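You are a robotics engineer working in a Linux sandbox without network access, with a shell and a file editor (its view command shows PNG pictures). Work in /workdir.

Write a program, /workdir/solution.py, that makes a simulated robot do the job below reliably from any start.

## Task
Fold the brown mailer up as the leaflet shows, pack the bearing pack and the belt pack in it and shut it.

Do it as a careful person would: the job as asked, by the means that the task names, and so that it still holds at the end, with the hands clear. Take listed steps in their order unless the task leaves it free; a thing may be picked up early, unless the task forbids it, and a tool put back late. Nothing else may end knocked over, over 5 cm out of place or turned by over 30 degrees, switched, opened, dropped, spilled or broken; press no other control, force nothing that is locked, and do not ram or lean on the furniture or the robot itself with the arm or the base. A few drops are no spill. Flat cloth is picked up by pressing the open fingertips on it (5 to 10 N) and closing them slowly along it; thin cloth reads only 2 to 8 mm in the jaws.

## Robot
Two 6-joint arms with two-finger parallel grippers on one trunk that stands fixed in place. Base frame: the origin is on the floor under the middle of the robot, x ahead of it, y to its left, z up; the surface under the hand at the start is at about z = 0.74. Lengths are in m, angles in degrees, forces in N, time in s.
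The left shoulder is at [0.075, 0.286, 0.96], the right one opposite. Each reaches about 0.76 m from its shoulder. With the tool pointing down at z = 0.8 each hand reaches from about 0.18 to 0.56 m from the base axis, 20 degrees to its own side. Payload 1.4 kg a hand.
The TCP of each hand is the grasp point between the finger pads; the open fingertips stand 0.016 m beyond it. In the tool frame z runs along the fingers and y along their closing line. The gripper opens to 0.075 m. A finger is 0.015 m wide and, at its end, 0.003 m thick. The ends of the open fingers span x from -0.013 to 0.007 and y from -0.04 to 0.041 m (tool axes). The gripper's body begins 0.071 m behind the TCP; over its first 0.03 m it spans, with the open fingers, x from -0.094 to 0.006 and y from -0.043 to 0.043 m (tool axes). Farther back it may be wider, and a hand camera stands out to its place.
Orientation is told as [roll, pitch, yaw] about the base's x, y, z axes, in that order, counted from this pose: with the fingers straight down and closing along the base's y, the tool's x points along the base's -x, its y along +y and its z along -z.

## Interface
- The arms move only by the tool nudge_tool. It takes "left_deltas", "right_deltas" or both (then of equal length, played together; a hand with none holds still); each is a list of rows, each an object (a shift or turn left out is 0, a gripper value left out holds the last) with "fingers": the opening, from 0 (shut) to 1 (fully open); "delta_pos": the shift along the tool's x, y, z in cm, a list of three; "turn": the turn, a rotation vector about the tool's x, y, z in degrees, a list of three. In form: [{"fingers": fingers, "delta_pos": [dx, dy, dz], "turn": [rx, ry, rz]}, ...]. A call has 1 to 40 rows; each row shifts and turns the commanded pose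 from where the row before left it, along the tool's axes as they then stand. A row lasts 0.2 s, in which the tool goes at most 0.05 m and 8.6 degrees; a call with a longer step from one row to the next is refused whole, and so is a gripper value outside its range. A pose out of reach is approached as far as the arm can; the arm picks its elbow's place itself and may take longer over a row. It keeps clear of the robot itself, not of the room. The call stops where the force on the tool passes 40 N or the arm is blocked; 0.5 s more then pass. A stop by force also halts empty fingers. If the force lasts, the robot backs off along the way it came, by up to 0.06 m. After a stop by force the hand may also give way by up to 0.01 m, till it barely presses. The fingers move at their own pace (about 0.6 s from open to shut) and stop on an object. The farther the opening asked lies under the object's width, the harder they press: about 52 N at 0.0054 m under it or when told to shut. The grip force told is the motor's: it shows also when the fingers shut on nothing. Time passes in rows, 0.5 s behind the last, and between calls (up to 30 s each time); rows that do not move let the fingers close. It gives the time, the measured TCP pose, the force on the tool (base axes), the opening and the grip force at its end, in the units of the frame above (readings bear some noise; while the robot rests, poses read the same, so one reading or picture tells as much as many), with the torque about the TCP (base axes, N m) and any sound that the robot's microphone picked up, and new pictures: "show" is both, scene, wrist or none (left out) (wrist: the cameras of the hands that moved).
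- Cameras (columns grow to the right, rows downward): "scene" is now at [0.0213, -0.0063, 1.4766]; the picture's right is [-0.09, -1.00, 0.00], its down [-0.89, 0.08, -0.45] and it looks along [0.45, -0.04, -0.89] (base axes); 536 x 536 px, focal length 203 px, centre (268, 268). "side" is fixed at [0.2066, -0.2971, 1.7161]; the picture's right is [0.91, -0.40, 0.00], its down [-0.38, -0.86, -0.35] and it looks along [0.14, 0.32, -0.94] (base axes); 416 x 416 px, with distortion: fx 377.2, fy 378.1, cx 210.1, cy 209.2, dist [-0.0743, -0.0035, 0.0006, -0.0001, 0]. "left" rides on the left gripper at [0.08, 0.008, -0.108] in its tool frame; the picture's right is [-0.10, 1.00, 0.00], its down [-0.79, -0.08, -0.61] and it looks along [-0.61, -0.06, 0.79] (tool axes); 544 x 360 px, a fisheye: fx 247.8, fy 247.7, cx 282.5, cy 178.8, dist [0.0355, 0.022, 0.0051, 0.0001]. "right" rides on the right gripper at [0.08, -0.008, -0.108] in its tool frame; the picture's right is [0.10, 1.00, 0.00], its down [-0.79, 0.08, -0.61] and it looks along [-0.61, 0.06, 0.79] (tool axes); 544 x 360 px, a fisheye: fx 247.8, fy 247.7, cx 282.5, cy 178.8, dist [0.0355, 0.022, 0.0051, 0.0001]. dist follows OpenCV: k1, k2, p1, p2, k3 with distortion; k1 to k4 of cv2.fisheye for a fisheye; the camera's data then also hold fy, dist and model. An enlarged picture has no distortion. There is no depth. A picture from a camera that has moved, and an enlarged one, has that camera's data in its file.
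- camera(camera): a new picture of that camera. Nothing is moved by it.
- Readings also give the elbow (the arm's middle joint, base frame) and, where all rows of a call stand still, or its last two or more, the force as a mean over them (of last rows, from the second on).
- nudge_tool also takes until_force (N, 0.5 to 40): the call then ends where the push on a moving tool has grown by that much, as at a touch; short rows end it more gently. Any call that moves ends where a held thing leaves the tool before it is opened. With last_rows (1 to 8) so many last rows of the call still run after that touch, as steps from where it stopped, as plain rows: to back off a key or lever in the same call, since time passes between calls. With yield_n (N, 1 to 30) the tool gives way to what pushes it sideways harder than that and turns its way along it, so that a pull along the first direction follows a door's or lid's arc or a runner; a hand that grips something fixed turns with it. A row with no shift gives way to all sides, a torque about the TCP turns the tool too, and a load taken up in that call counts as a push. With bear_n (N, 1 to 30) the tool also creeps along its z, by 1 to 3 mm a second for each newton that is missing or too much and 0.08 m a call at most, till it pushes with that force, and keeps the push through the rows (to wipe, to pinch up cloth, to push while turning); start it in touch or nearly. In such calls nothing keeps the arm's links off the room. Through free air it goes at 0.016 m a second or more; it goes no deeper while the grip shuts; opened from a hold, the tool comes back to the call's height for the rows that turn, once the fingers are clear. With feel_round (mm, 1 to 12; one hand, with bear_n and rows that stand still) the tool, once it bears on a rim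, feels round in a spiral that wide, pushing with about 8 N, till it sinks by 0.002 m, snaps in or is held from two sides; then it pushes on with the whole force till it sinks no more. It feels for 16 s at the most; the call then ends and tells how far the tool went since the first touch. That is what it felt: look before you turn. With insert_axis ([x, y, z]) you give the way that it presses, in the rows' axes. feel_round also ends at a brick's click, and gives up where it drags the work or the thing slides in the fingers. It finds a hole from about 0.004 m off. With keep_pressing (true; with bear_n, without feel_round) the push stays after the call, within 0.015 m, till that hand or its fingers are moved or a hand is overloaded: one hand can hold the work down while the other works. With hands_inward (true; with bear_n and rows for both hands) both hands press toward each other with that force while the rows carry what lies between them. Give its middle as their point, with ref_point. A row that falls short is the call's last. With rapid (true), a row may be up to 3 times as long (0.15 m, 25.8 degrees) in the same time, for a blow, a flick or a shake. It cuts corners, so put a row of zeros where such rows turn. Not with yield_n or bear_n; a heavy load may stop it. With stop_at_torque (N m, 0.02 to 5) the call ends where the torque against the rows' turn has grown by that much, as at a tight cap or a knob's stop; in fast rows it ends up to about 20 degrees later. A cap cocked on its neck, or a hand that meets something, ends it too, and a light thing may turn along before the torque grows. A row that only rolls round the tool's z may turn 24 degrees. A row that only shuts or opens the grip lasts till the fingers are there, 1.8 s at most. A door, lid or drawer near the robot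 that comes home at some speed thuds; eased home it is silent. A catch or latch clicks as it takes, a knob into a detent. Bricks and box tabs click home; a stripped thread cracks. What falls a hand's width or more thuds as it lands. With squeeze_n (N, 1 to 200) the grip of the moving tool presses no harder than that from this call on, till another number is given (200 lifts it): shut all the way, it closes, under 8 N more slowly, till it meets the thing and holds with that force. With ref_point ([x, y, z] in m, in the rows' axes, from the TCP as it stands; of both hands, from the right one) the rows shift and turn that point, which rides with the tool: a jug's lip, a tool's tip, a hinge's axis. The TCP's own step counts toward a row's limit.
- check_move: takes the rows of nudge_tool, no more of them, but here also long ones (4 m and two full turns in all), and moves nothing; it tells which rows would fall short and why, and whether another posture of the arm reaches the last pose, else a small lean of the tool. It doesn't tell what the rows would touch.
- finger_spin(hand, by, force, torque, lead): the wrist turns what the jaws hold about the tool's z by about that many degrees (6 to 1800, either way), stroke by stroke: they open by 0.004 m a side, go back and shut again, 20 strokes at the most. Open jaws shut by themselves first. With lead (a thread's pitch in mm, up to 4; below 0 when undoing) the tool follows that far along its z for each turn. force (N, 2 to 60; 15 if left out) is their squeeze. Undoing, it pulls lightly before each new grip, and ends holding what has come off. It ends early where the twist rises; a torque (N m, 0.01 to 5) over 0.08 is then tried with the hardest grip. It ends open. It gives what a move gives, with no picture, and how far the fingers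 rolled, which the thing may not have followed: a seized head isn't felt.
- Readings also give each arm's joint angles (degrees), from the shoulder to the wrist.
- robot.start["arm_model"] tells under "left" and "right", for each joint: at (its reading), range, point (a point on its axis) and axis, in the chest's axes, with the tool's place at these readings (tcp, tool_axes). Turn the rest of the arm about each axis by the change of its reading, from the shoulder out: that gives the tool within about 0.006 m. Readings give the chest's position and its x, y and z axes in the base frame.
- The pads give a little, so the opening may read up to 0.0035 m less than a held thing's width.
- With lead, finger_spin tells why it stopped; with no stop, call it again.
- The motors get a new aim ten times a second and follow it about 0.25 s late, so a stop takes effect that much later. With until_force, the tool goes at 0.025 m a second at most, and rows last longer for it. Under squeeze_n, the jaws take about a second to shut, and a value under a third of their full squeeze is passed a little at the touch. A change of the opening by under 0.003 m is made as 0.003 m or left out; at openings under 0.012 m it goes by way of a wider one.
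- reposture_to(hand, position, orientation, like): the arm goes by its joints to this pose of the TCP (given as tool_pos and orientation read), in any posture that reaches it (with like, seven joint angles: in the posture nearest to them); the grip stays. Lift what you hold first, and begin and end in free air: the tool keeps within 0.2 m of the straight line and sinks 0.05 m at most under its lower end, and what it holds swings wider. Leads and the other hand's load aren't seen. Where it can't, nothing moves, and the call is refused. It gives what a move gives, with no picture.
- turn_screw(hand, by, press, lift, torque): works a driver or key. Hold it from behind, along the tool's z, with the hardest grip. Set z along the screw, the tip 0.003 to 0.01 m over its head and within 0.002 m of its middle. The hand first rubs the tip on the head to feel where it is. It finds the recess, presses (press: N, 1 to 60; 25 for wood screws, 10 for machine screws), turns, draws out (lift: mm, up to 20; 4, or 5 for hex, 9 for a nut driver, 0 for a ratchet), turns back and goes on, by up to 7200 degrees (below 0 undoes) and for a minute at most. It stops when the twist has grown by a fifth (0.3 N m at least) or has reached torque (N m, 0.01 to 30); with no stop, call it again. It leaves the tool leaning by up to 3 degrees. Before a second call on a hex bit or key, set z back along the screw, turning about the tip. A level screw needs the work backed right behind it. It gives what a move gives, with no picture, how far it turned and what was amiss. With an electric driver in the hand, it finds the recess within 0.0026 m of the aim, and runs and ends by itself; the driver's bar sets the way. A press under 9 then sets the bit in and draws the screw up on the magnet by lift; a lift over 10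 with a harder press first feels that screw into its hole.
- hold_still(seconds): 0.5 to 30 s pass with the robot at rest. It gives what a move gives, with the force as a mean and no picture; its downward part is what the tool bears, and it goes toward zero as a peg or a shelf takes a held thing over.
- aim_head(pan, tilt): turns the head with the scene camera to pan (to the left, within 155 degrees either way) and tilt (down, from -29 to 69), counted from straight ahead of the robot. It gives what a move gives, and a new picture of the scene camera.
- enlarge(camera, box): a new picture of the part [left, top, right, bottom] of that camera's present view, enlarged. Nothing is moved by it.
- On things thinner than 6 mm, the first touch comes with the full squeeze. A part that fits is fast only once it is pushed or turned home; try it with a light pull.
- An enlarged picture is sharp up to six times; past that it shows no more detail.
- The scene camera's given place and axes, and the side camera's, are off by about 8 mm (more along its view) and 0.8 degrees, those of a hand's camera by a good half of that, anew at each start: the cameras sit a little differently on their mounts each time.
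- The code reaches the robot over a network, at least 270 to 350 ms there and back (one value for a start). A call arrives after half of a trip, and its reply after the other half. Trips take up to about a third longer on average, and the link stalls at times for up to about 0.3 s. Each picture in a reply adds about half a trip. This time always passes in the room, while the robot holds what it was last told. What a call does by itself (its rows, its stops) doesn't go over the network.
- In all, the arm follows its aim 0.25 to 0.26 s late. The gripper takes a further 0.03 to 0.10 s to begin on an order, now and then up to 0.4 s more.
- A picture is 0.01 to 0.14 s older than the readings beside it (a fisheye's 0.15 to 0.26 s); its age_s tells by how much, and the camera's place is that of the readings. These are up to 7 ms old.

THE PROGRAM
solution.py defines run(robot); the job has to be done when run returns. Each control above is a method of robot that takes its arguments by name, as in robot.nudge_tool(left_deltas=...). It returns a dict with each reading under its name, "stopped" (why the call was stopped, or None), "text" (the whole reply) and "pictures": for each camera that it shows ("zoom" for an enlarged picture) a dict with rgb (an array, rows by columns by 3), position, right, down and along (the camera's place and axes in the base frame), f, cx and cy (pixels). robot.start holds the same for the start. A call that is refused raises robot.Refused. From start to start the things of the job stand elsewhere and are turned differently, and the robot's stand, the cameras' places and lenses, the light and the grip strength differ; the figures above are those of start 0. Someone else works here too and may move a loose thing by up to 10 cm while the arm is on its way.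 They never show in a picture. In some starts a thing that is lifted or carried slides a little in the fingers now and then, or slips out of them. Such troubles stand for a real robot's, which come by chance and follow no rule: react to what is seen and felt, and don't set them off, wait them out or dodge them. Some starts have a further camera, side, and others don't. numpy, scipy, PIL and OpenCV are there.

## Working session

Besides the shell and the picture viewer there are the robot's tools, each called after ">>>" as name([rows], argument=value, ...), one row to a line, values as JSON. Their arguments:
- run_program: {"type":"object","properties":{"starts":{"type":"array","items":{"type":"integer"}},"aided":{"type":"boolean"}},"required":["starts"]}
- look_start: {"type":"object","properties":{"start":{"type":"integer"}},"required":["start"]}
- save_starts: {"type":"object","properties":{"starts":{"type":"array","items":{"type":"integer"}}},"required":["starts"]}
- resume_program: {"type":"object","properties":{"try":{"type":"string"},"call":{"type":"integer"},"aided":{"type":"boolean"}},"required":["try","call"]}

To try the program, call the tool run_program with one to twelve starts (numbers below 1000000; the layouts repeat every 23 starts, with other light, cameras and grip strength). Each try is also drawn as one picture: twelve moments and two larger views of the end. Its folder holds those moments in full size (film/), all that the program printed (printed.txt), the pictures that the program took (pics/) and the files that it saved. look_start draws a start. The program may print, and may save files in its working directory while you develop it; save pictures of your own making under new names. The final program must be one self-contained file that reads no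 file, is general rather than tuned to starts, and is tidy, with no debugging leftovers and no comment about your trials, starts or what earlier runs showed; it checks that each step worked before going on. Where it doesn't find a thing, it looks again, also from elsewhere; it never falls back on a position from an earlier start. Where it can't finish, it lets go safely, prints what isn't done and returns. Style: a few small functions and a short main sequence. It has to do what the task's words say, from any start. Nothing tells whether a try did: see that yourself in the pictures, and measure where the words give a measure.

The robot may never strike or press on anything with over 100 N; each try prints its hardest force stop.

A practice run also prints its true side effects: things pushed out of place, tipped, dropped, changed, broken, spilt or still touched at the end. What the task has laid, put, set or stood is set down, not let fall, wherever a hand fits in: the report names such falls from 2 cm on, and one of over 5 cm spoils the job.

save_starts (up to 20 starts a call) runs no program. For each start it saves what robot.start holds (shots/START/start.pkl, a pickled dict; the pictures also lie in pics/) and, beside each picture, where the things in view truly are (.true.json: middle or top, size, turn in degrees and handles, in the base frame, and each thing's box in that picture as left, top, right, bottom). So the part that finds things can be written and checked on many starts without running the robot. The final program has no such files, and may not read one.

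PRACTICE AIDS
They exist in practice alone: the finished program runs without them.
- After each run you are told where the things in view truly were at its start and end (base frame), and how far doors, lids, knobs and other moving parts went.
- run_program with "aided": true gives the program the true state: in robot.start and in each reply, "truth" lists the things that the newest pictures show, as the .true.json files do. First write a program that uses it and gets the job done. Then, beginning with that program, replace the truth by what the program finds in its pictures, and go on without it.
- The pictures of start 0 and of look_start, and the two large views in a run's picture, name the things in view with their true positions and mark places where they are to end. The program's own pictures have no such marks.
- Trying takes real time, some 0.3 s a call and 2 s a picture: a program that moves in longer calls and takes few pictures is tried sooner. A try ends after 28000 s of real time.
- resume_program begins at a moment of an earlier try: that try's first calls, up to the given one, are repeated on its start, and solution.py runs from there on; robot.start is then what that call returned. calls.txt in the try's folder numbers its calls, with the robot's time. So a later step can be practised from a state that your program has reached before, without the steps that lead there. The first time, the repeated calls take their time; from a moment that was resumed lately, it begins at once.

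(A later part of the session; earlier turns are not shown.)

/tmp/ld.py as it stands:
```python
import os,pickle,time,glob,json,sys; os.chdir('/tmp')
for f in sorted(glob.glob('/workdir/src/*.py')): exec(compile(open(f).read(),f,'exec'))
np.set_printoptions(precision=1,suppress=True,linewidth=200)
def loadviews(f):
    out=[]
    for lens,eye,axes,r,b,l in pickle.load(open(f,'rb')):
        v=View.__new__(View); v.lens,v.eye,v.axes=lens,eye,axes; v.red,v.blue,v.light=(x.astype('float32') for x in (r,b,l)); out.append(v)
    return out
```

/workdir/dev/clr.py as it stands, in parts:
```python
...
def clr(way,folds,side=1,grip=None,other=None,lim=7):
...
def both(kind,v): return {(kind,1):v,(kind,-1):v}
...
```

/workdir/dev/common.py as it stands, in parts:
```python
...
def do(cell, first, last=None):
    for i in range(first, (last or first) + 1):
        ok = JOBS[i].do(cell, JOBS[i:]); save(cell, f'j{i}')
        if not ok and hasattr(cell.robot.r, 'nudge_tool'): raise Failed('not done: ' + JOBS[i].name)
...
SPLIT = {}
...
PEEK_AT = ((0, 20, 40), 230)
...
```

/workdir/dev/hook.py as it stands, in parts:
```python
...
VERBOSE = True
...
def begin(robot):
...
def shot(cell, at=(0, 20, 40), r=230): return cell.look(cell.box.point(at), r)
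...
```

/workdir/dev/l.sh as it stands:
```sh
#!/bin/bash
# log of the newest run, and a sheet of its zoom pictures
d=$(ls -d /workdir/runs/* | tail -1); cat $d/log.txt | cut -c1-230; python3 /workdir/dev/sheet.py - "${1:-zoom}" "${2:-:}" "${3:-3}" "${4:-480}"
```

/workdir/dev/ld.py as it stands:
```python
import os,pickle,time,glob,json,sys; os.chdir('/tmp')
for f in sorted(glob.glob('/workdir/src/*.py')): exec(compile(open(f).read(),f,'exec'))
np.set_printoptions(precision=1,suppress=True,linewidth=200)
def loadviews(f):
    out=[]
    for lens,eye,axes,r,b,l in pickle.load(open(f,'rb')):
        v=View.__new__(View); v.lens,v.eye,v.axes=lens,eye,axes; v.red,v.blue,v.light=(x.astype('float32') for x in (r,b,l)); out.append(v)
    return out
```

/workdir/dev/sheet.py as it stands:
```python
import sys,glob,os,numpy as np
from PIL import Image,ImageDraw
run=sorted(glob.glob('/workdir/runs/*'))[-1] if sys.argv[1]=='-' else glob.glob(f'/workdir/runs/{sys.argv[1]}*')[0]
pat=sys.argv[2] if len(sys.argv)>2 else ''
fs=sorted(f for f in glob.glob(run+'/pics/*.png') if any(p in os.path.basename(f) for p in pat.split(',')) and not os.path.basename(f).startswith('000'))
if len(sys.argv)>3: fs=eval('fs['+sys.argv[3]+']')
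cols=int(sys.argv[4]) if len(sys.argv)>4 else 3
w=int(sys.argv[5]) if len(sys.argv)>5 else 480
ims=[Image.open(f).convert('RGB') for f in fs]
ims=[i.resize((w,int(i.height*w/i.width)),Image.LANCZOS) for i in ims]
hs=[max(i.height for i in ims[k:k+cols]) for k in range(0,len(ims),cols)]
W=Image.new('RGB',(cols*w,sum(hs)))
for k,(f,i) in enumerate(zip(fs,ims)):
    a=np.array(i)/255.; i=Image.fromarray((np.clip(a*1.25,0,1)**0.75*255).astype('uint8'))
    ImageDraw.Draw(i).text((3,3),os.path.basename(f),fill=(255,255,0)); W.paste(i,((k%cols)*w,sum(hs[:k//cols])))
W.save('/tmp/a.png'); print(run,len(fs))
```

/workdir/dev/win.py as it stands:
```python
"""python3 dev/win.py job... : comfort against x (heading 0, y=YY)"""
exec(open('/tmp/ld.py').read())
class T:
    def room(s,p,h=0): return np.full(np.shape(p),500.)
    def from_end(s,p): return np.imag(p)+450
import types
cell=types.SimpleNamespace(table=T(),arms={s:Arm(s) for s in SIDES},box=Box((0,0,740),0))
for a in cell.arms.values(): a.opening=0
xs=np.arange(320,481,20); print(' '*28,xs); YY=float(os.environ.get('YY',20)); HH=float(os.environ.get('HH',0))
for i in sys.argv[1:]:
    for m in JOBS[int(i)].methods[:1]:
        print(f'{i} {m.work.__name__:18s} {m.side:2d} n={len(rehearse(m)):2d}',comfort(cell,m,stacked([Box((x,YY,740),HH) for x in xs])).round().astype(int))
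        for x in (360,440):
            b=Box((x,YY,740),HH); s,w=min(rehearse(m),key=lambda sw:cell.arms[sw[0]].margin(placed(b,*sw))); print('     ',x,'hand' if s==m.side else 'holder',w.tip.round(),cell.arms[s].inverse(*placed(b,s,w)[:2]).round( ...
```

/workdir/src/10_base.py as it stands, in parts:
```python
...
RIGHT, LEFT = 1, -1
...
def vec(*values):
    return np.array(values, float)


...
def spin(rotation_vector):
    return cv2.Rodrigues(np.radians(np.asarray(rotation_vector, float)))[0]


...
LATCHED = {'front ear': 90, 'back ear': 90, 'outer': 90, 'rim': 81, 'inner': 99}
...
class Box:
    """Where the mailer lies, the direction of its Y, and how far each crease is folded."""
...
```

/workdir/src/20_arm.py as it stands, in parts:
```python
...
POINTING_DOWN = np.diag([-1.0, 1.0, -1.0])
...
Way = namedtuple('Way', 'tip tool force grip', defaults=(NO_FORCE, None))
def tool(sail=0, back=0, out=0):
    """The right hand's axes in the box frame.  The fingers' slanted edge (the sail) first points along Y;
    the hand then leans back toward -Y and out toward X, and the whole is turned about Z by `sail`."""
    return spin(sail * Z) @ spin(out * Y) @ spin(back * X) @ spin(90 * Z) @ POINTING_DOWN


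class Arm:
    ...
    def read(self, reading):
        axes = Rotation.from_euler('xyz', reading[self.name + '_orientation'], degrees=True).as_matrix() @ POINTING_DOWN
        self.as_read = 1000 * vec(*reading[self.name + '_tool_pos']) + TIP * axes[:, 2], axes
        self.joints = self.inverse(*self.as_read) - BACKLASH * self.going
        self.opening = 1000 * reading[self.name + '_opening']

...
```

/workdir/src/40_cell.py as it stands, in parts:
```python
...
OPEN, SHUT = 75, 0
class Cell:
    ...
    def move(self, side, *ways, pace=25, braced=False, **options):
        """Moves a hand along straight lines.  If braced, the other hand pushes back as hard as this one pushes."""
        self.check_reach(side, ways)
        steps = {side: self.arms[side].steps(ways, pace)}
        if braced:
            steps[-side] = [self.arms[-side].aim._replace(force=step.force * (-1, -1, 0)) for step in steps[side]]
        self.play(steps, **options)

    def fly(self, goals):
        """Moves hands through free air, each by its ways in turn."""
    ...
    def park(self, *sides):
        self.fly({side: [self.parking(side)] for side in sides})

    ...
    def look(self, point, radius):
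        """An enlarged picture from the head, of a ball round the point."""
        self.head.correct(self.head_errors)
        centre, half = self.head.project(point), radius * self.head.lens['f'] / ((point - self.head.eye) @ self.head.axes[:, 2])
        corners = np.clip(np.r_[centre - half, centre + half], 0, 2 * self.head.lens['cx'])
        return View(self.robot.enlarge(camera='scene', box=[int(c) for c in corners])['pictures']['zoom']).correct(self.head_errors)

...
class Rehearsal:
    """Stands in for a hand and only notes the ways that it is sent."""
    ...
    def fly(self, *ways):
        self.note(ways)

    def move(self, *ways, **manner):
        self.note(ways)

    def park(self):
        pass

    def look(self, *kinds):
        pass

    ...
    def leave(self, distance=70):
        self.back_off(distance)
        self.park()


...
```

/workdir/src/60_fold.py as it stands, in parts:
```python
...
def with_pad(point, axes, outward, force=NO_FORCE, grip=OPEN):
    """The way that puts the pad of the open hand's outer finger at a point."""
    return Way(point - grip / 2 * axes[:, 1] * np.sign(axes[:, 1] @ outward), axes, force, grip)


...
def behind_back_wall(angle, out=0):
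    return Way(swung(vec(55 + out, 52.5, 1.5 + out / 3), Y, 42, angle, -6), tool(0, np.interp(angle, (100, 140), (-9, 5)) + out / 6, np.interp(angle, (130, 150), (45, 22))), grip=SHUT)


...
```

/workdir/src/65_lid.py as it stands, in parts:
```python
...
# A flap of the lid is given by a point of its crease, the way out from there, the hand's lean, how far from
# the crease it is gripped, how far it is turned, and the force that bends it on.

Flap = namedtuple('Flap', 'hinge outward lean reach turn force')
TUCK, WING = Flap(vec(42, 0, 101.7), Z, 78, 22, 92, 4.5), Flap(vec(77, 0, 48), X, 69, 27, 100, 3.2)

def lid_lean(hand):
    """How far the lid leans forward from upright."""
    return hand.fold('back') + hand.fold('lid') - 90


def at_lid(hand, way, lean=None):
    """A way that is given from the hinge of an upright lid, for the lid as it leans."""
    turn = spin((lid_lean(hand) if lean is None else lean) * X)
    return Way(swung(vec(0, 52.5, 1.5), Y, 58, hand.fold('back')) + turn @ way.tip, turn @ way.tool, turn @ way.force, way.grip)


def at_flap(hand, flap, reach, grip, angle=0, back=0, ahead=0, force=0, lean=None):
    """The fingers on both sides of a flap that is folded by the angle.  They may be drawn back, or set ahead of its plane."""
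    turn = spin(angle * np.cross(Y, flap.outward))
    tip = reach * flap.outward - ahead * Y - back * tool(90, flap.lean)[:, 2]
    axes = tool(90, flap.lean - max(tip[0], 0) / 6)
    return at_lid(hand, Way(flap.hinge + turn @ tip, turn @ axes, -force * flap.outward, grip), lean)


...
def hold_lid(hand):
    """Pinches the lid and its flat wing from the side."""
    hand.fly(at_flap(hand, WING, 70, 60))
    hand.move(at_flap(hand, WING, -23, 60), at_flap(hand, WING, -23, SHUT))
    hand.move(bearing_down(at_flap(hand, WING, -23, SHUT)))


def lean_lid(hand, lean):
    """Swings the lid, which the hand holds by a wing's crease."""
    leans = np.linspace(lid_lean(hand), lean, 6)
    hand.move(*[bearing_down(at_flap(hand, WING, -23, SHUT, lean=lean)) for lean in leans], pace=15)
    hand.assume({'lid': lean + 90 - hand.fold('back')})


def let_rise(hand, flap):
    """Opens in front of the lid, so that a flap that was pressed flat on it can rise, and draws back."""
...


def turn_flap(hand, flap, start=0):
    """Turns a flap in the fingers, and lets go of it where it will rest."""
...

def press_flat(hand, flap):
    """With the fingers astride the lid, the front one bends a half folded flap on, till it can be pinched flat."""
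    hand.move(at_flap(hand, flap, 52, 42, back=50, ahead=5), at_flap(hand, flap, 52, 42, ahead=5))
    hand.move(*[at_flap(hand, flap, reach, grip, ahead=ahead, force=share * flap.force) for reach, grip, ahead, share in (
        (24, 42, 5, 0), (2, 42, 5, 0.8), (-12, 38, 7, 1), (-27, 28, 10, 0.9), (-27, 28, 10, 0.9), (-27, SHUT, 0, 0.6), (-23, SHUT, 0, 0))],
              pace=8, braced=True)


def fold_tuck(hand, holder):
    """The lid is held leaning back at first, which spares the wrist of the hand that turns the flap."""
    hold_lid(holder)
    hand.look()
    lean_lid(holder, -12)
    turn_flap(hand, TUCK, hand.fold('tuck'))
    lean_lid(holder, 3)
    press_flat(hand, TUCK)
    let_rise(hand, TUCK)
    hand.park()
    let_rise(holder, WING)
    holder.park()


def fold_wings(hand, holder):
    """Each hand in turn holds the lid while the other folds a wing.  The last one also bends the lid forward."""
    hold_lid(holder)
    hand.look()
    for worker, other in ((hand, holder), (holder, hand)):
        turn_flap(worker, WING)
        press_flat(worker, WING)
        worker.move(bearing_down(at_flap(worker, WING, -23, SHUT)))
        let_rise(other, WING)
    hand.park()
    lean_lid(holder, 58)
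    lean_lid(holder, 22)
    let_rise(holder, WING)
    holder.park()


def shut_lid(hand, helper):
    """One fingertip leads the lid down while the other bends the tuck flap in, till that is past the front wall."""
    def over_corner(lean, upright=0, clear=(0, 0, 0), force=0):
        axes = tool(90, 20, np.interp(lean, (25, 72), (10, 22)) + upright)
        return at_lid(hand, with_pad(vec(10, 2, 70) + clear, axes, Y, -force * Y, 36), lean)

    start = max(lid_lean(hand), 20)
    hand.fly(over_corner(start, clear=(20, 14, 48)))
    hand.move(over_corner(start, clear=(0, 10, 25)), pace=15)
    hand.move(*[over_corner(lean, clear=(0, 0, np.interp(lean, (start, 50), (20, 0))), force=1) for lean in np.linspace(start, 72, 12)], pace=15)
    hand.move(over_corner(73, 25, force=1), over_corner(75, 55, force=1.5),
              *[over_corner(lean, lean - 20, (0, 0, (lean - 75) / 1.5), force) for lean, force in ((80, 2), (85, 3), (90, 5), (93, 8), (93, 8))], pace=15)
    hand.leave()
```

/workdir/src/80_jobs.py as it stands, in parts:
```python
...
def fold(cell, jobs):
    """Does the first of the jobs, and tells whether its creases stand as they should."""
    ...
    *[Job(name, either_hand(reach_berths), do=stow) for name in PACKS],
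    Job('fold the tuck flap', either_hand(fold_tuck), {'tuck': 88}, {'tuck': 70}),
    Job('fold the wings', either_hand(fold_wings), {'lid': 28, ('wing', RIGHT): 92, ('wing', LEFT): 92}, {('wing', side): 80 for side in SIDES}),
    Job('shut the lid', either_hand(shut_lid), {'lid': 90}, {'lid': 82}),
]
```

View /tmp/a.png

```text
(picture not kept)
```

```bash
cd /workdir; cat > dev/x.py <<'E'
def run(robot):
    global VERBOSE, PEEK_AT; VERBOSE = True; PEEK_AT = ((0, 0, 70), 150)
    cell = begin(robot)
    SPLIT['shut_lid'] = 2
    do(cell, 15, 15)
    cell.robot.hold_still(seconds=3); shot(cell, *PEEK_AT)
E
python3 dev/mk.py dev/x.py 074 j14
```

```text
resume 074_start0 call 418
DRY: line 30, in <module>
    try: g['run'](types.SimpleNamespace(start={},Refused=Exception))
         ~~~~~~~~^^^^^^^^^^^^^^^^^^^^^^^^^^^^^^^^^^^^^^^^^^^^^^^^^^^
  File "solution.py", line 1720, in run
    cell.robot.hold_still(seconds=3); shot(cell, *PEEK_AT)
    ~~~~~~~~~~~~~~~~~~~~~^^^^^^^^^^^
  File "solution.py", line 1624, in call
    r = getattr(s.r, k)(**kw); s.n += 1; s.t = r.get('t', s.t)
        ~~~~~~~^^^^^^^^
AttributeError: 'types.SimpleNamespace' object has no attribute 'hold_still'

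dry run: worst margin 19 ('left', array([-235., -206.,  190.])) lowest body [76, 'left', array([-10., -27.,  69.])]
```

>>> resume_program(try="074_start0", call=418, aided=true)

```text
start 0: the program ran to its end; ended at 1070 s after 28 calls; force stops 0; side effects: none; picture: runs/075_start0/film.png
truly, at the start (base frame, m): brown mailer middle [0.391, -0.078, 0.741], turned -73.0 degrees; bearing pack middle [0.341, 0.198, 0.748], turned -30.0 degrees; brown mailer inside top [0.395, -0.077, 0.743], turned -73.0 degrees; belt pack middle [0.318, -0.303, 0.748], turned -83.0 degrees; brown mailer right front ear middle [0.347, -0.205, 0.741], turned to -0.0 degrees (shut 90.0, open 0.0); brown mailer left front ear middle [0.283, 0.001, 0.741], turned to -0.0 degrees (shut 90.0, open 0.0); brown mailer left inner wall middle [0.337, 0.095, 0.741], turned to 0.0 degrees (shut 90.0, open 0.0); brown mailer left wall top middle [0.347, 0.065, 0.741], turned to 0.0 degrees (shut 90.0, open 0.0); brown mailer right outer wall middle [0.426, -0.19, 0.741], turned to -0.0 degrees (shut 90.0, open 0.0); brown mailer right wall top middle [0.436, -0.221, 0.741], turned to 0.0 degrees (shut 90.0, open 0.0); brown mailer left outer wall middle [0.356, 0.034, 0.741], turned to -0.0 degrees (shut 90.0, open 0.0); brown mailer front wall middle [0.314, -0.102, 0.741], turned to 0.0 degrees (shut 90.0, open 0.0); brown mailer right inner wall middle [0.445, -0.252, 0.741], turned to 0.0 degrees (shut 90.0, open 0.0); brown mailer left back ear middle [0.436, 0.049, 0.741], turned to 0.0 degrees (shut 90.0, open 0.0); brown mailer right back ear middle [0.5, -0.157, 0.741], turned to 0.0 degrees (shut 90.0, open 0.0); brown mailer back wall middle [0.469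, -0.054, 0.741], turned to -0.0 degrees (shut 90.0, open 0.0)
truly, at the end (base frame, m): brown mailer middle [0.43, 0.066, 0.741], turned -90.0 degrees; bearing pack middle [0.429, 0.096, 0.751], turned -3.0 degrees; brown mailer inside top [0.434, 0.066, 0.743], turned -90.0 degrees; belt pack middle [0.425, 0.034, 0.751], turned -3.0 degrees; brown mailer left front ear middle [0.399, 0.151, 0.769], turned to 89.5 degrees (shut 90.0, open 0.0); silicone sock middle [0.323, 0.498, 0.75], turned -90.0 degrees; brown mailer left wall top middle [0.429, 0.151, 0.8], turned to 81.2 degrees (shut 90.0, open 0.0); brown mailer left lid wing middle [0.425, 0.138, 0.793], turned to 103.2 degrees (shut 90.0, open 0.0); brown mailer left outer wall middle [0.429, 0.155, 0.771], turned to 89.6 degrees (shut 90.0, open 0.0); brown mailer left inner wall middle [0.429, 0.147, 0.772], turned to 98.0 degrees (shut 90.0, open 0.0); brown mailer tuck flap middle [0.381, 0.066, 0.801], turned to 101.7 degrees (shut 90.0, open 0.0); brown mailer front wall middle [0.377, 0.066, 0.77], turned to 89.3 degrees (shut 90.0, open 0.0); brown mailer lid middle [0.432, 0.066, 0.813], turned to 73.6 degrees (shut 90.0, open 0.0); brown mailer right front ear middle [0.401, -0.019, 0.769], turned to 89.5 degrees (shut 90.0, open 0.0); brown mailer right wall top middle [0.43, -0.019, 0.8], turned to 80.9 degrees (shut 90.0, open 0.0); brown mailer right outer wall middle [0.43, -0.022, 0.771], turned to 89.6 degrees (shut 90.0, open 0.0)
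truly, parts that move: brown mailer right front ear turns from 90 (shut) to 0 (open) degrees: -0 at the start, -0 to 89.5 on the way, 89.5 at the end; brown mailer left front ear turns from 90 (shut) to 0 (open) degrees: -0 at the start, -0 to 89.5 on the way, 89.5 at the end; brown mailer left inner wall turns from 90 (shut) to 0 (open) degrees: 0 at the start, 0 to 98.2 on the way, 98 at the end; brown mailer left wall top turns from 90 (shut) to 0 (open) degrees: 0 at the start, 0 to 81.2 on the way, 81.2 at the end; brown mailer right outer wall turns from 90 (shut) to 0 (open) degrees: -0 at the start, -0 to 89.6 on the way, 89.6 at the end; brown mailer right wall top turns from 90 (shut) to 0 (open) degrees: 0 at the start, 0 to 80.9 on the way, 80.9 at the end; brown mailer left outer wall turns from 90 (shut) to 0 (open) degrees: -0 at the start, -0 to 89.6 on the way, 89.6 at the end; brown mailer front wall turns from 90 (shut) to 0 (open) degrees: 0 at the start, 0 to 90.5 on the way, 89.3 at the end
```

```bash
cd /workdir; dev/l.sh zoom : 5 300
```

```text
-- shut the lid shut_lid -1 20
== checkpoint pre15 call 418 t 0
419 1027s l aim [-30.  -0. 169.] err [-0.7 -0.8 -2.1] F [-3. -6. -2.] o 36.0 
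420 1029s l aim [-10.   5. 147.] err [-5.1 -1.1  0.1] F [-4. -5. -1.] o 36.0 
  [421] TRUE [0.428, 0.064, 0.741] 0.0 tilt 0 back=90 front=90 lid=26 tuck=94 innerL=98 innerR=98 outerL=90 outerR=90 rimL=81 rimR=81 wingL=103 wingR=103
422 1032s l aim [-10.  -6. 131.] err [ -5.9 -13.9  -7.3] F [3. 7. 1.] o 36.0 
  [423] TRUE [0.427, 0.064, 0.741] 0.0 tilt 0 back=91 lid=40 frontER=90
424 1034s l aim [-10. -12. 117.] err [ -5.5 -13.3  -7.4] F [3. 5. 1.] o 36.0 
  [425] TRUE back=91 lid=49 tuck=99
426 1036s l aim [-10. -16. 103.] err [ -4.9 -10.1  -6.1] F [3. 4. 2.] o 36.0 
  [427] TRUE back=91 lid=55 tuck=109
428 1039s l aim [-10. -19.  91.] err [-4.7 -8.2 -7.5] F [-0. -0.  5.] o 36.0 
  [429] TRUE [0.428, 0.064, 0.741] 0.0 tilt 0 back=91 lid=63 tuck=113
430 1042s l aim [-10. -24.  80.] err [-4.  -5.5 -6. ] F [-1. -0.  7.] o 36.0 
  [431] TRUE back=91 lid=69
432 1045s l aim [-10. -27.  69.] err [-3.  -0.4  1.7] F [-0. -1.  7.] o 36.0 
  [433] TRUE [0.431, 0.063, 0.741] 0.0 tilt 0 back=91 lid=70 tuck=116
434 1052s l aim [-10. -34.  80.] err [ 0.2  4.  -1.2] F [-3. -7.  1.] o 36.0 
  [435] TRUE [0.433, 0.06, 0.741] 0.0 tilt 0 back=91 lid=77 tuck=100
436 1054s l aim [-10. -43.  69.] err [-1.6 -1.1 -4.4] F [2. 7. 0.] o 36.0 
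  [437] TRUE [0.423, 0.066, 0.741] 1.0 tilt 0 back=91 front=89 lid=89 tuck=93 frontEL=90
438 1056s l aim [-10. -13.  57.] err [ -5.4 -26.3   3.4] F [ 1. -5. 19.] o 35.2 
  [439] TRUE back=91 lid=92
440 1058s l aim [-10. -13.  57.] err [ -3.9 -26.7   4.6] F [ 0. -3. 20.] o 35.2 
  [441] TRUE back=91 tuck=92
442 1061s l aim [-34. -11. 122.] err [ 9.1 -1.3  4.4] F [ 1. -0. -3.] o 36.0 
  [444] TRUE [0.43, 0.066, 0.741] 0.0 tilt 0 back=91 lid=74 tuck=102
  seen [431.3  59.9 740.3] 0.1 lid=88 tuck=86
== checkpoint j15 call 444 t 1064
  [446] TRUE 
/workdir/runs/075_start0 14
```

View /tmp/a.png

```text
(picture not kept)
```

```bash
cd /workdir
python3 - <<'E'
s=open('src/65_lid.py').read()
a=s.index('def press_flat'); b=s.index('def fold_wings')
s=s[:a]+'''def bend_on(hand, flap, *stages):
    """With the fingers astride the lid, the front one bends a half folded flap on."""
    hand.move(at_flap(hand, flap, 52, 42, back=50, ahead=5), at_flap(hand, flap, 52, 42, ahead=5))
    hand.move(*[at_flap(hand, flap, reach, grip, ahead=ahead, force=force) for reach, grip, ahead, force in ((24, 42, 5, 0), *stages)], pace=8, braced=True)


def fold_tuck(hand, holder):
    """The lid is held leaning back at first, which spares the wrist of the hand that turns the flap.
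    The flap is not pressed flat, as its spring against the front wall is what will keep the lid shut."""
    hold_lid(holder)
    hand.look()
    lean_lid(holder, -12)
    turn_flap(hand, TUCK, hand.fold('tuck'))
    lean_lid(holder, 3)
    bend_on(hand, TUCK, (0, 42, 5, 3.6), (0, 42, 5, 3.6), (24, 42, 5, 0), (45, 42, 5, 0))
    hand.leave(55)
    let_rise(holder)
    holder.park()


'''+s[b:]
s=s.replace('''        press_flat(worker, WING)
''','''        bend_on(worker, WING, (2, 42, 5, 2.6), (-12, 38, 7, 3.2), (-27, 28, 10, 2.9), (-27, 28, 10, 2.9), (-27, SHUT, 0, 2), (-23, SHUT, 0, 0))
''')
s=s.replace('''def let_rise(hand, flap):
    """Opens in front of the lid, so that a flap that was pressed flat on it can rise, and draws back."""
    hand.move(*[at_flap(hand, flap, -23, grip, ahead=max(grip / 2 - 5, 0)) for grip in (SHUT, 25, 50, OPEN, OPEN)],
              at_flap(hand, flap, -15, OPEN, back=88, ahead=28))''','''def let_rise(hand):
    """Opens in front of the lid, so that a wing that was pressed flat on it can rise, and draws back."""
    hand.move(*[at_flap(hand, WING, -23, grip, ahead=max(grip / 2 - 5, 0)) for grip in (SHUT, 25, 50, OPEN, OPEN)],
              at_flap(hand, WING, -15, OPEN, back=88, ahead=28))''')
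s=s.replace("let_rise(other, WING)","let_rise(other)").replace("let_rise(holder, WING)","let_rise(holder)")
s=s.replace("'hinge outward lean reach turn force'","'hinge outward lean reach turn'").replace("22, 92, 4.5)","22, 92)").replace("27, 100, 3.2)","27, 100)")
s=s.replace("it is gripped, how far it is turned, and the force that bends it on.","it is gripped, and how far it is turned.")
a=s.index('def shut_lid')
s=s[:a]+'''def shut_lid(hand, helper):
    """One fingertip bends the tuck flap in, till that is past the front wall, while the other leads the lid down.
    The helper keeps the mailer from being pushed away."""
    def on_tuck(lean, angle, clear=0):
        point = vec(-20, 0, 101.7) + spin(angle * X) @ vec(0, 2 + clear, 33)
        return at_lid(hand, with_pad(point, tool(90, 20, np.interp(angle, (60, 118), (12, 25))), -Y, min(0.07 * (60 - angle), 0) * Z, 36), lean)

    def on_lid(lean, tilt, grip, force):
        return with_pad(at_lid(hand, Way(vec(-20, 2, 70), POINTING_DOWN), lean).tip, tool(90, 20, -tilt), Y, -force * Z, grip)

    helper.fly(behind_back_wall(60, 90))
    helper.move(behind_back_wall(70, -18), behind_back_wall(90, -18))
    hand.look()
    start = lid_lean(hand)
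    hand.fly(on_tuck(start, 58, 45))
    hand.move(on_tuck(start, 58, 8), *[on_tuck(*angles) for angles in (
        (start + 4, 60), (42, 72), (50, 90), (54, 106), (58, 117), (63, 118), (67, 116))], pace=8, braced=True)
    hand.move(*[on_lid(*stage) for stage in ((70, 22, 38, 1.5), (73, 5, 50, 1.5), (78, 0, 64, 2), (86, 0, 64, 2.5), (92, 0, 64, 5), (92, 0, 64, 5))],
              pace=10, braced=True)
    hand.leave()
    helper.move(behind_back_wall(70, -18), behind_back_wall(60, 90))
    helper.park()


'''
open('src/65_lid.py','w').write(s)
s=open('src/80_jobs.py').read()
s=s.replace("{'tuck': 88}, {'tuck': 70}","{'tuck': 60}, {'tuck': 40}").replace("{'lid': 28, ('wing', RIGHT): 92, ('wing', LEFT): 92}","{'lid': 24, ('wing', RIGHT): 102, ('wing', LEFT): 102}").replace("{'lid': 90}, {'lid': 82}","{'lid': 90, 'tuck': 90}, {'lid': 82}")
open('src/80_jobs.py','w').write(s)
E
python3 dev/win.py 13 14 15; cat > /tmp/s2.py <<'E'
exec(open('/workdir/dev/clr.py').read())
F={'front':90,'back':90,'lid':24,'tuck':60,**both('wing',103)}
for k,v in LATCHED.items(): F.update(both(k,v))
fr=Box((0,0,0),90,F); h=Rehearsal(1,fr); o=Rehearsal(-1,fr)
shut_lid(h,o); ow=o.ways[2]
for w in o.ways[:3]: print('helper',w.tip.round(),clr(w,F,-1,lim=12))
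st=[(24,60),(24,60),(28,60),(42,72),(50,90),(54,106),(58,117),(63,118),(67,116),(70,104),(73,102),(78,99),(86,93),(92,90),(92,90),(92,90),(92,90)]
for w,(l,t) in zip(h.ways,st): print(w.tip.round(),w.force.round(1),w.grip,l,t,clr(w,{**F,'lid':l,'tuck':t},other=ow))
E
python3 /tmp/s2.py
```

```text
                             [320 340 360 380 400 420 440 460 480]
13 fold_tuck           1 n=12 [-10  -6  -2   2   5   9  10   3  -1]
      360 hand [ 42.  57. 163.] [ 21.  37. 146. -90.  33. -83.]
      440 hand [ 96.  86. 191.] [  8.  52.  55.  64.  21. -67.]
14 fold_wings          1 n=27 [-18 -11  -4   1   6  11  16  20  15]
      360 holder [54. 17. 85.] [ 18.  42. 158. -92.  37. -75.]
      440 holder [54. 17. 85.] [ 13.  42. 140. -72.  33. -77.]
15 shut_lid            1 n= 9 [-11 -11 -11 -11 -11 -10 -10 -10 -10]
      360 hand [-20.  69. 215.] [ 38.  63.  14.  99.  68. -49.]
      440 hand [-20.  69. 215.] [ 33.  66.  14.  98.  67. -54.]
helper [145.  79.  65.] 
helper [37. 73. 33.] 
helper [37. 58. 38.] tip-back -1, finger-back 2, sail-back 11, tip-lid 12, finger-lid 5, sail-lid 11, finger-wingL 10
[-20.   3. 207.] [0. 0. 0.] 36 24 60 
[-20.  -3. 171.] [0. 0. 0.] 36 24 60 
[-20. -11. 157.] [0. 0. 0.] 36 28 60 tip-tuck -1
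[-20. -31. 132.] [ 0.   0.6 -0.6] 36 42 72 tip-lid 2, tip-tuck -1
[-20. -33. 110.] [ 0.   1.6 -1.3] 36 50 90 tip-lid -1, finger-lid 3, tip-tuck -1, finger-tuck 3
[-20. -28.  98.] [ 0.   2.6 -1.9] 36 54 106 tip-lid -1, finger-lid 4, tip-tuck -1
[-20. -24.  91.] [ 0.   3.4 -2.1] 36 58 117 tip-lid 0, finger-lid 6, tip-tuck -0
[-20. -25.  84.] [ 0.   3.6 -1.8] 36 63 118 tip-lid 0, finger-lid 6, tip-tuck -0
[-20. -28.  78.] [ 0.   3.6 -1.5] 36 67 116 tip-lid 0, finger-lid 5, tip-tuck -0
[-20. -30.  78.] [-0.  -0.  -1.5] 38 70 104 tip-lid -0, tip-tuck -0, finger-tuck 6
[-20. -39.  80.] [-0.  -0.  -1.5] 50 73 102 tip-lid -1
[-20. -48.  76.] [-0. -0. -2.] 64 78 99 tip-lid -1, HANDS 39
[-20. -49.  66.] [-0.  -0.  -2.5] 64 86 93 tip-lid -1, HANDS 32
[-20. -50.  59.] [-0. -0. -5.] 64 92 90 tip-lid -1, HANDS 28
[-20. -50.  59.] [-0. -0. -5.] 64 92 90 tip-lid -1, HANDS 28
[-20. -50.  59.] [0. 0. 0.] 64 92 90 tip-lid -1, HANDS 28
[  4. -50. 125.] [0. 0. 0.] 64 92 90 
```

```bash
cd /workdir; sed -i 's/    start = lid_lean(hand)/    start = max(lid_lean(hand), 20)/' src/65_lid.py; python3 dev/win.py 15; cat > dev/x.py <<'E'
def run(robot):
    global VERBOSE, PEEK_AT; VERBOSE = False; PEEK_AT = ((0, 0, 70), 170)
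    cell = begin(robot)
    SPLIT['bend_on'] = 3
    do(cell, 13, 13)
    del SPLIT['bend_on']
    do(cell, 14, 14)
    SPLIT['shut_lid'] = 2; VERBOSE = True
    do(cell, 15, 15)
E
python3 dev/mk.py dev/x.py 073 pre13
```

```text
                             [320 340 360 380 400 420 440 460 480]
15 shut_lid            1 n= 9 [ 5 11 18 14  7  0 -1 -1 -1]
      360 hand [-20. -23.  78.] [ 65.  26. 125. -11. 115. -43.]
      440 holder [37. 73. 33.] [13. 89. 14. 81. 44.  6.]
resume 073_start0 call 331
dry run: worst margin 12 ('right', array([54., 11., 85.])) lowest body [30, 'right', array([54.,  4., 92.])]
```

>>> resume_program(try="073_start0", call=331, aided=true)

```text
start 0: the program crashed; ended at 1091 s after 85 calls; force stops 0; side effects: nz scrap was pushed out of place; picture: runs/076_start0/film.png
truly, at the start (base frame, m): brown mailer middle [0.391, -0.078, 0.741], turned -73.0 degrees; bearing pack middle [0.341, 0.198, 0.748], turned -30.0 degrees; brown mailer inside top [0.395, -0.077, 0.743], turned -73.0 degrees; belt pack middle [0.318, -0.303, 0.748], turned -83.0 degrees; brown mailer right front ear middle [0.347, -0.205, 0.741], turned to -0.0 degrees (shut 90.0, open 0.0); brown mailer left front ear middle [0.283, 0.001, 0.741], turned to -0.0 degrees (shut 90.0, open 0.0); brown mailer left inner wall middle [0.337, 0.095, 0.741], turned to 0.0 degrees (shut 90.0, open 0.0); brown mailer left wall top middle [0.347, 0.065, 0.741], turned to 0.0 degrees (shut 90.0, open 0.0); brown mailer right outer wall middle [0.426, -0.19, 0.741], turned to -0.0 degrees (shut 90.0, open 0.0); brown mailer right wall top middle [0.436, -0.221, 0.741], turned to 0.0 degrees (shut 90.0, open 0.0); brown mailer left outer wall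 middle [0.356, 0.034, 0.741], turned to -0.0 degrees (shut 90.0, open 0.0); brown mailer front wall middle [0.314, -0.102, 0.741], turned to 0.0 degrees (shut 90.0, open 0.0); brown mailer right inner wall middle [0.445, -0.252, 0.741], turned to 0.0 degrees (shut 90.0, open 0.0); brown mailer left back ear middle [0.436, 0.049, 0.741], turned to 0.0 degrees (shut 90.0, open 0.0); brown mailer right back ear middle [0.5, -0.157, 0.741], turned to 0.0 degrees (shut 90.0, open 0.0); brown mailer back wall middle [0.469, -0.054, 0.741], turned to -0.0 degrees (shut 90.0, open 0.0)
truly, at the end (base frame, m): brown mailer middle [0.503, 0.306, 0.741], turned -110.0 degrees; bearing pack middle [0.509, 0.322, 0.751], turned -20.0 degrees; brown mailer inside top [0.506, 0.305, 0.743], turned -110.0 degrees; belt pack middle [0.485, 0.264, 0.751], turned -22.0 degrees; brown mailer tuck flap middle [0.483, 0.314, 0.891], turned to 57.6 degrees (shut 90.0, open 0.0); brown mailer front wall middle [0.454, 0.325, 0.77], turned to 90.3 degrees (shut 90.0, open 0.0); silicone sock middle [0.323, 0.498, 0.75], turned -90.0 degrees; brown mailer right lid wing middle [0.487, 0.235, 0.835], turned to 102.7 degrees (shut 90.0, open 0.0); brown mailer right wall top middle [0.473, 0.226, 0.8], turned to 80.9 degrees (shut 90.0, open 0.0); brown mailer right inner wall middle [0.475, 0.23, 0.772], turned to 98.3 degrees (shut 90.0, open 0.0); brown mailer right outer wall middle [0.472, 0.223, 0.771], turned to 89.6 degrees (shut 90.0, open 0.0); brown mailer lid middle [0.529, 0.297, 0.844], turned to 27.8 degrees (shut 90.0, open 0.0); brown mailer left lid wing middle [0.537, 0.371, 0.835], turned to 102.7 degrees (shut 90.0, open 0.0); brown mailer left wall top middle [0.532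, 0.386, 0.8], turned to 81.1 degrees (shut 90.0, open 0.0); brown mailer left inner wall middle [0.531, 0.383, 0.772], turned to 98.1 degrees (shut 90.0, open 0.0); brown mailer left outer wall middle [0.533, 0.39, 0.771], turned to 89.6 degrees (shut 90.0, open 0.0)
truly, parts that move: brown mailer right front ear turns from 90 (shut) to 0 (open) degrees: -0 at the start, -0 to 89.5 on the way, 89.5 at the end; brown mailer left front ear turns from 90 (shut) to 0 (open) degrees: -0 at the start, -0 to -0 on the way, -0 at the end; brown mailer left inner wall turns from 90 (shut) to 0 (open) degrees: 0 at the start, 0 to 98.4 on the way, 98.1 at the end; brown mailer left wall top turns from 90 (shut) to 0 (open) degrees: 0 at the start, 0 to 81.1 on the way, 81.1 at the end; brown mailer right outer wall turns from 90 (shut) to 0 (open) degrees: -0 at the start, -0 to 89.7 on the way, 89.6 at the end; brown mailer right wall top turns from 90 (shut) to 0 (open) degrees: 0 at the start, 0 to 80.9 on the way, 80.9 at the end; brown mailer left outer wall turns from 90 (shut) to 0 (open) degrees: -0 at the start, -0 to 89.6 on the way, 89.6 at the end; brown mailer front wall turns from 90 (shut) to 0 (open) degrees: 0 at the start, 0 to 91.3 on the way, 90.3 at the end
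Traceback (most recent call last):
  File "solution.py", line 1730, in run
    do(cell, 15, 15)
    ~~^^^^^^^^^^^^^^
  File "solution.py", line 1704, in do
    ok = JOBS[i].do(cell, JOBS[i:]); save(cell, f'j{i}')
  File "solution.py", line 1587, in fold
    job, method = jobs[0], bring_within_reach(cell, jobs)
                           ~~~~~~~~~~~~~~~~~~^^^^^^^^^^^^
  File "solution.py", line 1699, in bring_within_reach
    m = _bring(cell, jobs); log('--', jobs[0].name, m.work.__name__, m.side, f'{best_method(cell, jobs[0].methods)[1]:.0f}')
  File "solution.py", line 1025, in bring_within_reach
    (carry_toward if cell.box.folds.get('front', 0) > 60 else drag_toward)(cell, goal)
    ~~~~~~~~~~~~~~~~~~~~~~~~~~~~~~~~~~~~~~~~~~~~~~~~~~~~~~~~~~~~~~~~~~~~~~^^^^^^^^^^^^
  File "solution.py", line 1010, in carry_toward
    hold_front_wall(Hand(cell, side), 0)
    ~~~~~~~~~~~~~~~^^^^^^^^^^^^^^^^^^^^^
  File "solution.py", line 1199, in hold_front_wall
    holder.fly(on_front_wall(holder, (12, -8, 60), 48))
    ~~~~~~~~~~^^^^^^^^^^^^^^^^^^^^^^^^^^^^^^^^^^^^^^^^^
  File "solution.py", line 774, in fly
    self.cell.fly({self.side: self.placed(ways)})
    ~~~~~~~~~~~~~^^^^^^^^^^^^^^^^^^^^^^^^^^^^^^^^
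  File "solution.py", line 647, in fly
    self.check_reach(side, ways)
    ~~~~~~~~~~~~~~~~^^^^^^^^^^^^
  File "solution.py", line 633, in check_reach
    raise Failed(f'the {self.arms[side].name} hand cannot reach its work')
<run_path>.Failed: the right hand cannot reach its work
```

```bash
cd /workdir; dev/l.sh zoom -15: 5 300
```

```text
-- fold the tuck flap fold_tuck 1 13
== checkpoint pre13 call 331 t 0
  [335] TRUE [0.426, 0.075, 0.742] 0.0 tilt 0 back=90 front=91 innerL=98 innerR=98 outerL=90 outerR=90 rimL=81 rimR=81
  seen [427.8  68.7 740.3] 0.0 
  [343] TRUE [0.42, 0.072, 0.742] 0.0 tilt 0 back=90 tuck=44
  [345] TRUE [0.422, 0.072, 0.742] 0.0 tilt 0 back=90 lid=1 tuck=108
  [347] TRUE back=90 tuck=58
  [352] TRUE [0.423, 0.073, 0.741] 0.0 tilt 0 back=90
  seen [425.   66.4 740.3] -0.5 tuck=50
== checkpoint j13 call 352 t 885
-- fold the wings fold_wings 1 13
== checkpoint pre14 call 352 t 885
  [356] TRUE [0.418, 0.069, 0.742] 0.0 tilt 0 back=90 wingL=2
  seen [420.2  63.4 740.3] -0.1 tuck=63
  [380] TRUE [0.422, 0.069, 0.741] 0.0 tilt 0 back=90 lid=24 wingL=104 wingR=103
  seen [423.5  63.2 740.3] -0.6 lid=35 back=83 tuck=54 wingR=165 wingL=100
== checkpoint j14 call 380 t 994
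  goal [407.8  67.7 740.3] -10 1
381 1001s r aim [ 50. -62.  94.] err [ 1.9 -3.1 -4.8] F [ 6. -7.  2.] o 48.0 
382 1004s r aim [ 38. -54.  34.] err [0.6 6.4 1.5] F [1. 1. 2.] o 0.0 
383 1005s r aim [ 38. -54.  34.] err [-0.3  6.5  1.9] F [1. 1. 1.] o 0.0 
384 1009s r aim [ 24. -76.  34.] err [ 4.  -1.2 -4.9] F [-4.  6. -3.] o 0.0 
385 1011s r aim [ 50. -62.  94.] err [ 2.9  0.5 -1.8] F [ 1. -0. -4.] o 36.0 
  [387] TRUE [0.445, 0.133, 0.741] -2.0 tilt 0 back=90 lid=28 frontER=90
  [388] TRUE back=90
  [389] TRUE back=90
  seen [447.3 126.8 740.3] -2.8 lid=27 back=92 tuck=59
390 1023s r aim [ 50. -61.  94.] err [ 2.4 -4.5 -3.8] F [ 6. -7. -0.] o 48.0 
391 1026s r aim [ 38. -53.  34.] err [-12.2  11.7  23. ] F [ 4. -3.  6.] o 0.0 
392 1027s r aim [ 38. -53.  34.] err [-12.8  12.4  23.3] F [ 5. -3.  7.] o 0.0 
393 1031s r aim [ 92. -94.  34.] err [ 3.7 -0.3 -5.5] F [-5.  5. -4.] o 0.0 
394 1033s r aim [ 50. -61.  94.] err [1.3 1.5 0.8] F [ 1. -0. -4.] o 36.0 
  [396] TRUE [0.46, 0.194, 0.741] -9.0 tilt 0 
  [397] TRUE 
  [398] TRUE 
  seen [463.1 187.  740.3] -9.4 wingL=38
399 1045s r aim [ 50. -61.  94.] err [ 1.  -3.9 -3. ] F [10. -7.  1.] o 48.0 
400 1048s r aim [ 38. -53.  34.] err [-8.9 10.8 23.4] F [10. -6.  6.] o 0.0 
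401 1049s r aim [ 38. -53.  34.] err [-9.5 11.2 23.8] F [ 9. -6.  5.] o 0.0 
402 1054s r aim [164. -88.  34.] err [ 1.5 -3.1 -5.9] F [-7.  4. -4.] o 0.0 
403 1056s r aim [ 50. -61.  94.] err [-2.2 -1.8 -1.8] F [-1. -2. -5.] o 36.0 
  [405] TRUE [0.483, 0.25, 0.741] -14.0 tilt 0 
  [406] TRUE 
  [407] TRUE 
  seen [485.7 242.7 740.3] -14.9 tuck=47 wingL=66
408 1070s r aim [ 50. -60.  94.] err [ 2.  -5.7 -4. ] F [13. -6. -1.] o 48.0 
409 1073s r aim [ 38. -52.  34.] err [-11.9   6.2  26.5] F [ 4. -3.  5.] o 0.0 
410 1074s r aim [ 38. -52.  34.] err [-12.5   6.4  26.8] F [ 6. -2.  6.] o 0.0 
411 1081s r aim [231. -79.  34.] err [ 1.3 -2.1 -5.1] F [-7.  3. -3.] o 0.0 
412 1084s r aim [ 50. -60.  94.] err [ 1.  -4.4 -3.6] F [ 0. -1. -6.] o 36.0 
  [414] TRUE [0.503, 0.306, 0.741] -20.0 tilt 0 
  [415] TRUE 
  [416] TRUE 
  seen [506.  299.  740.3] -20.8 lid=35 back=87 tuck=57 wingL=42
/workdir/runs/076_start0 15
```

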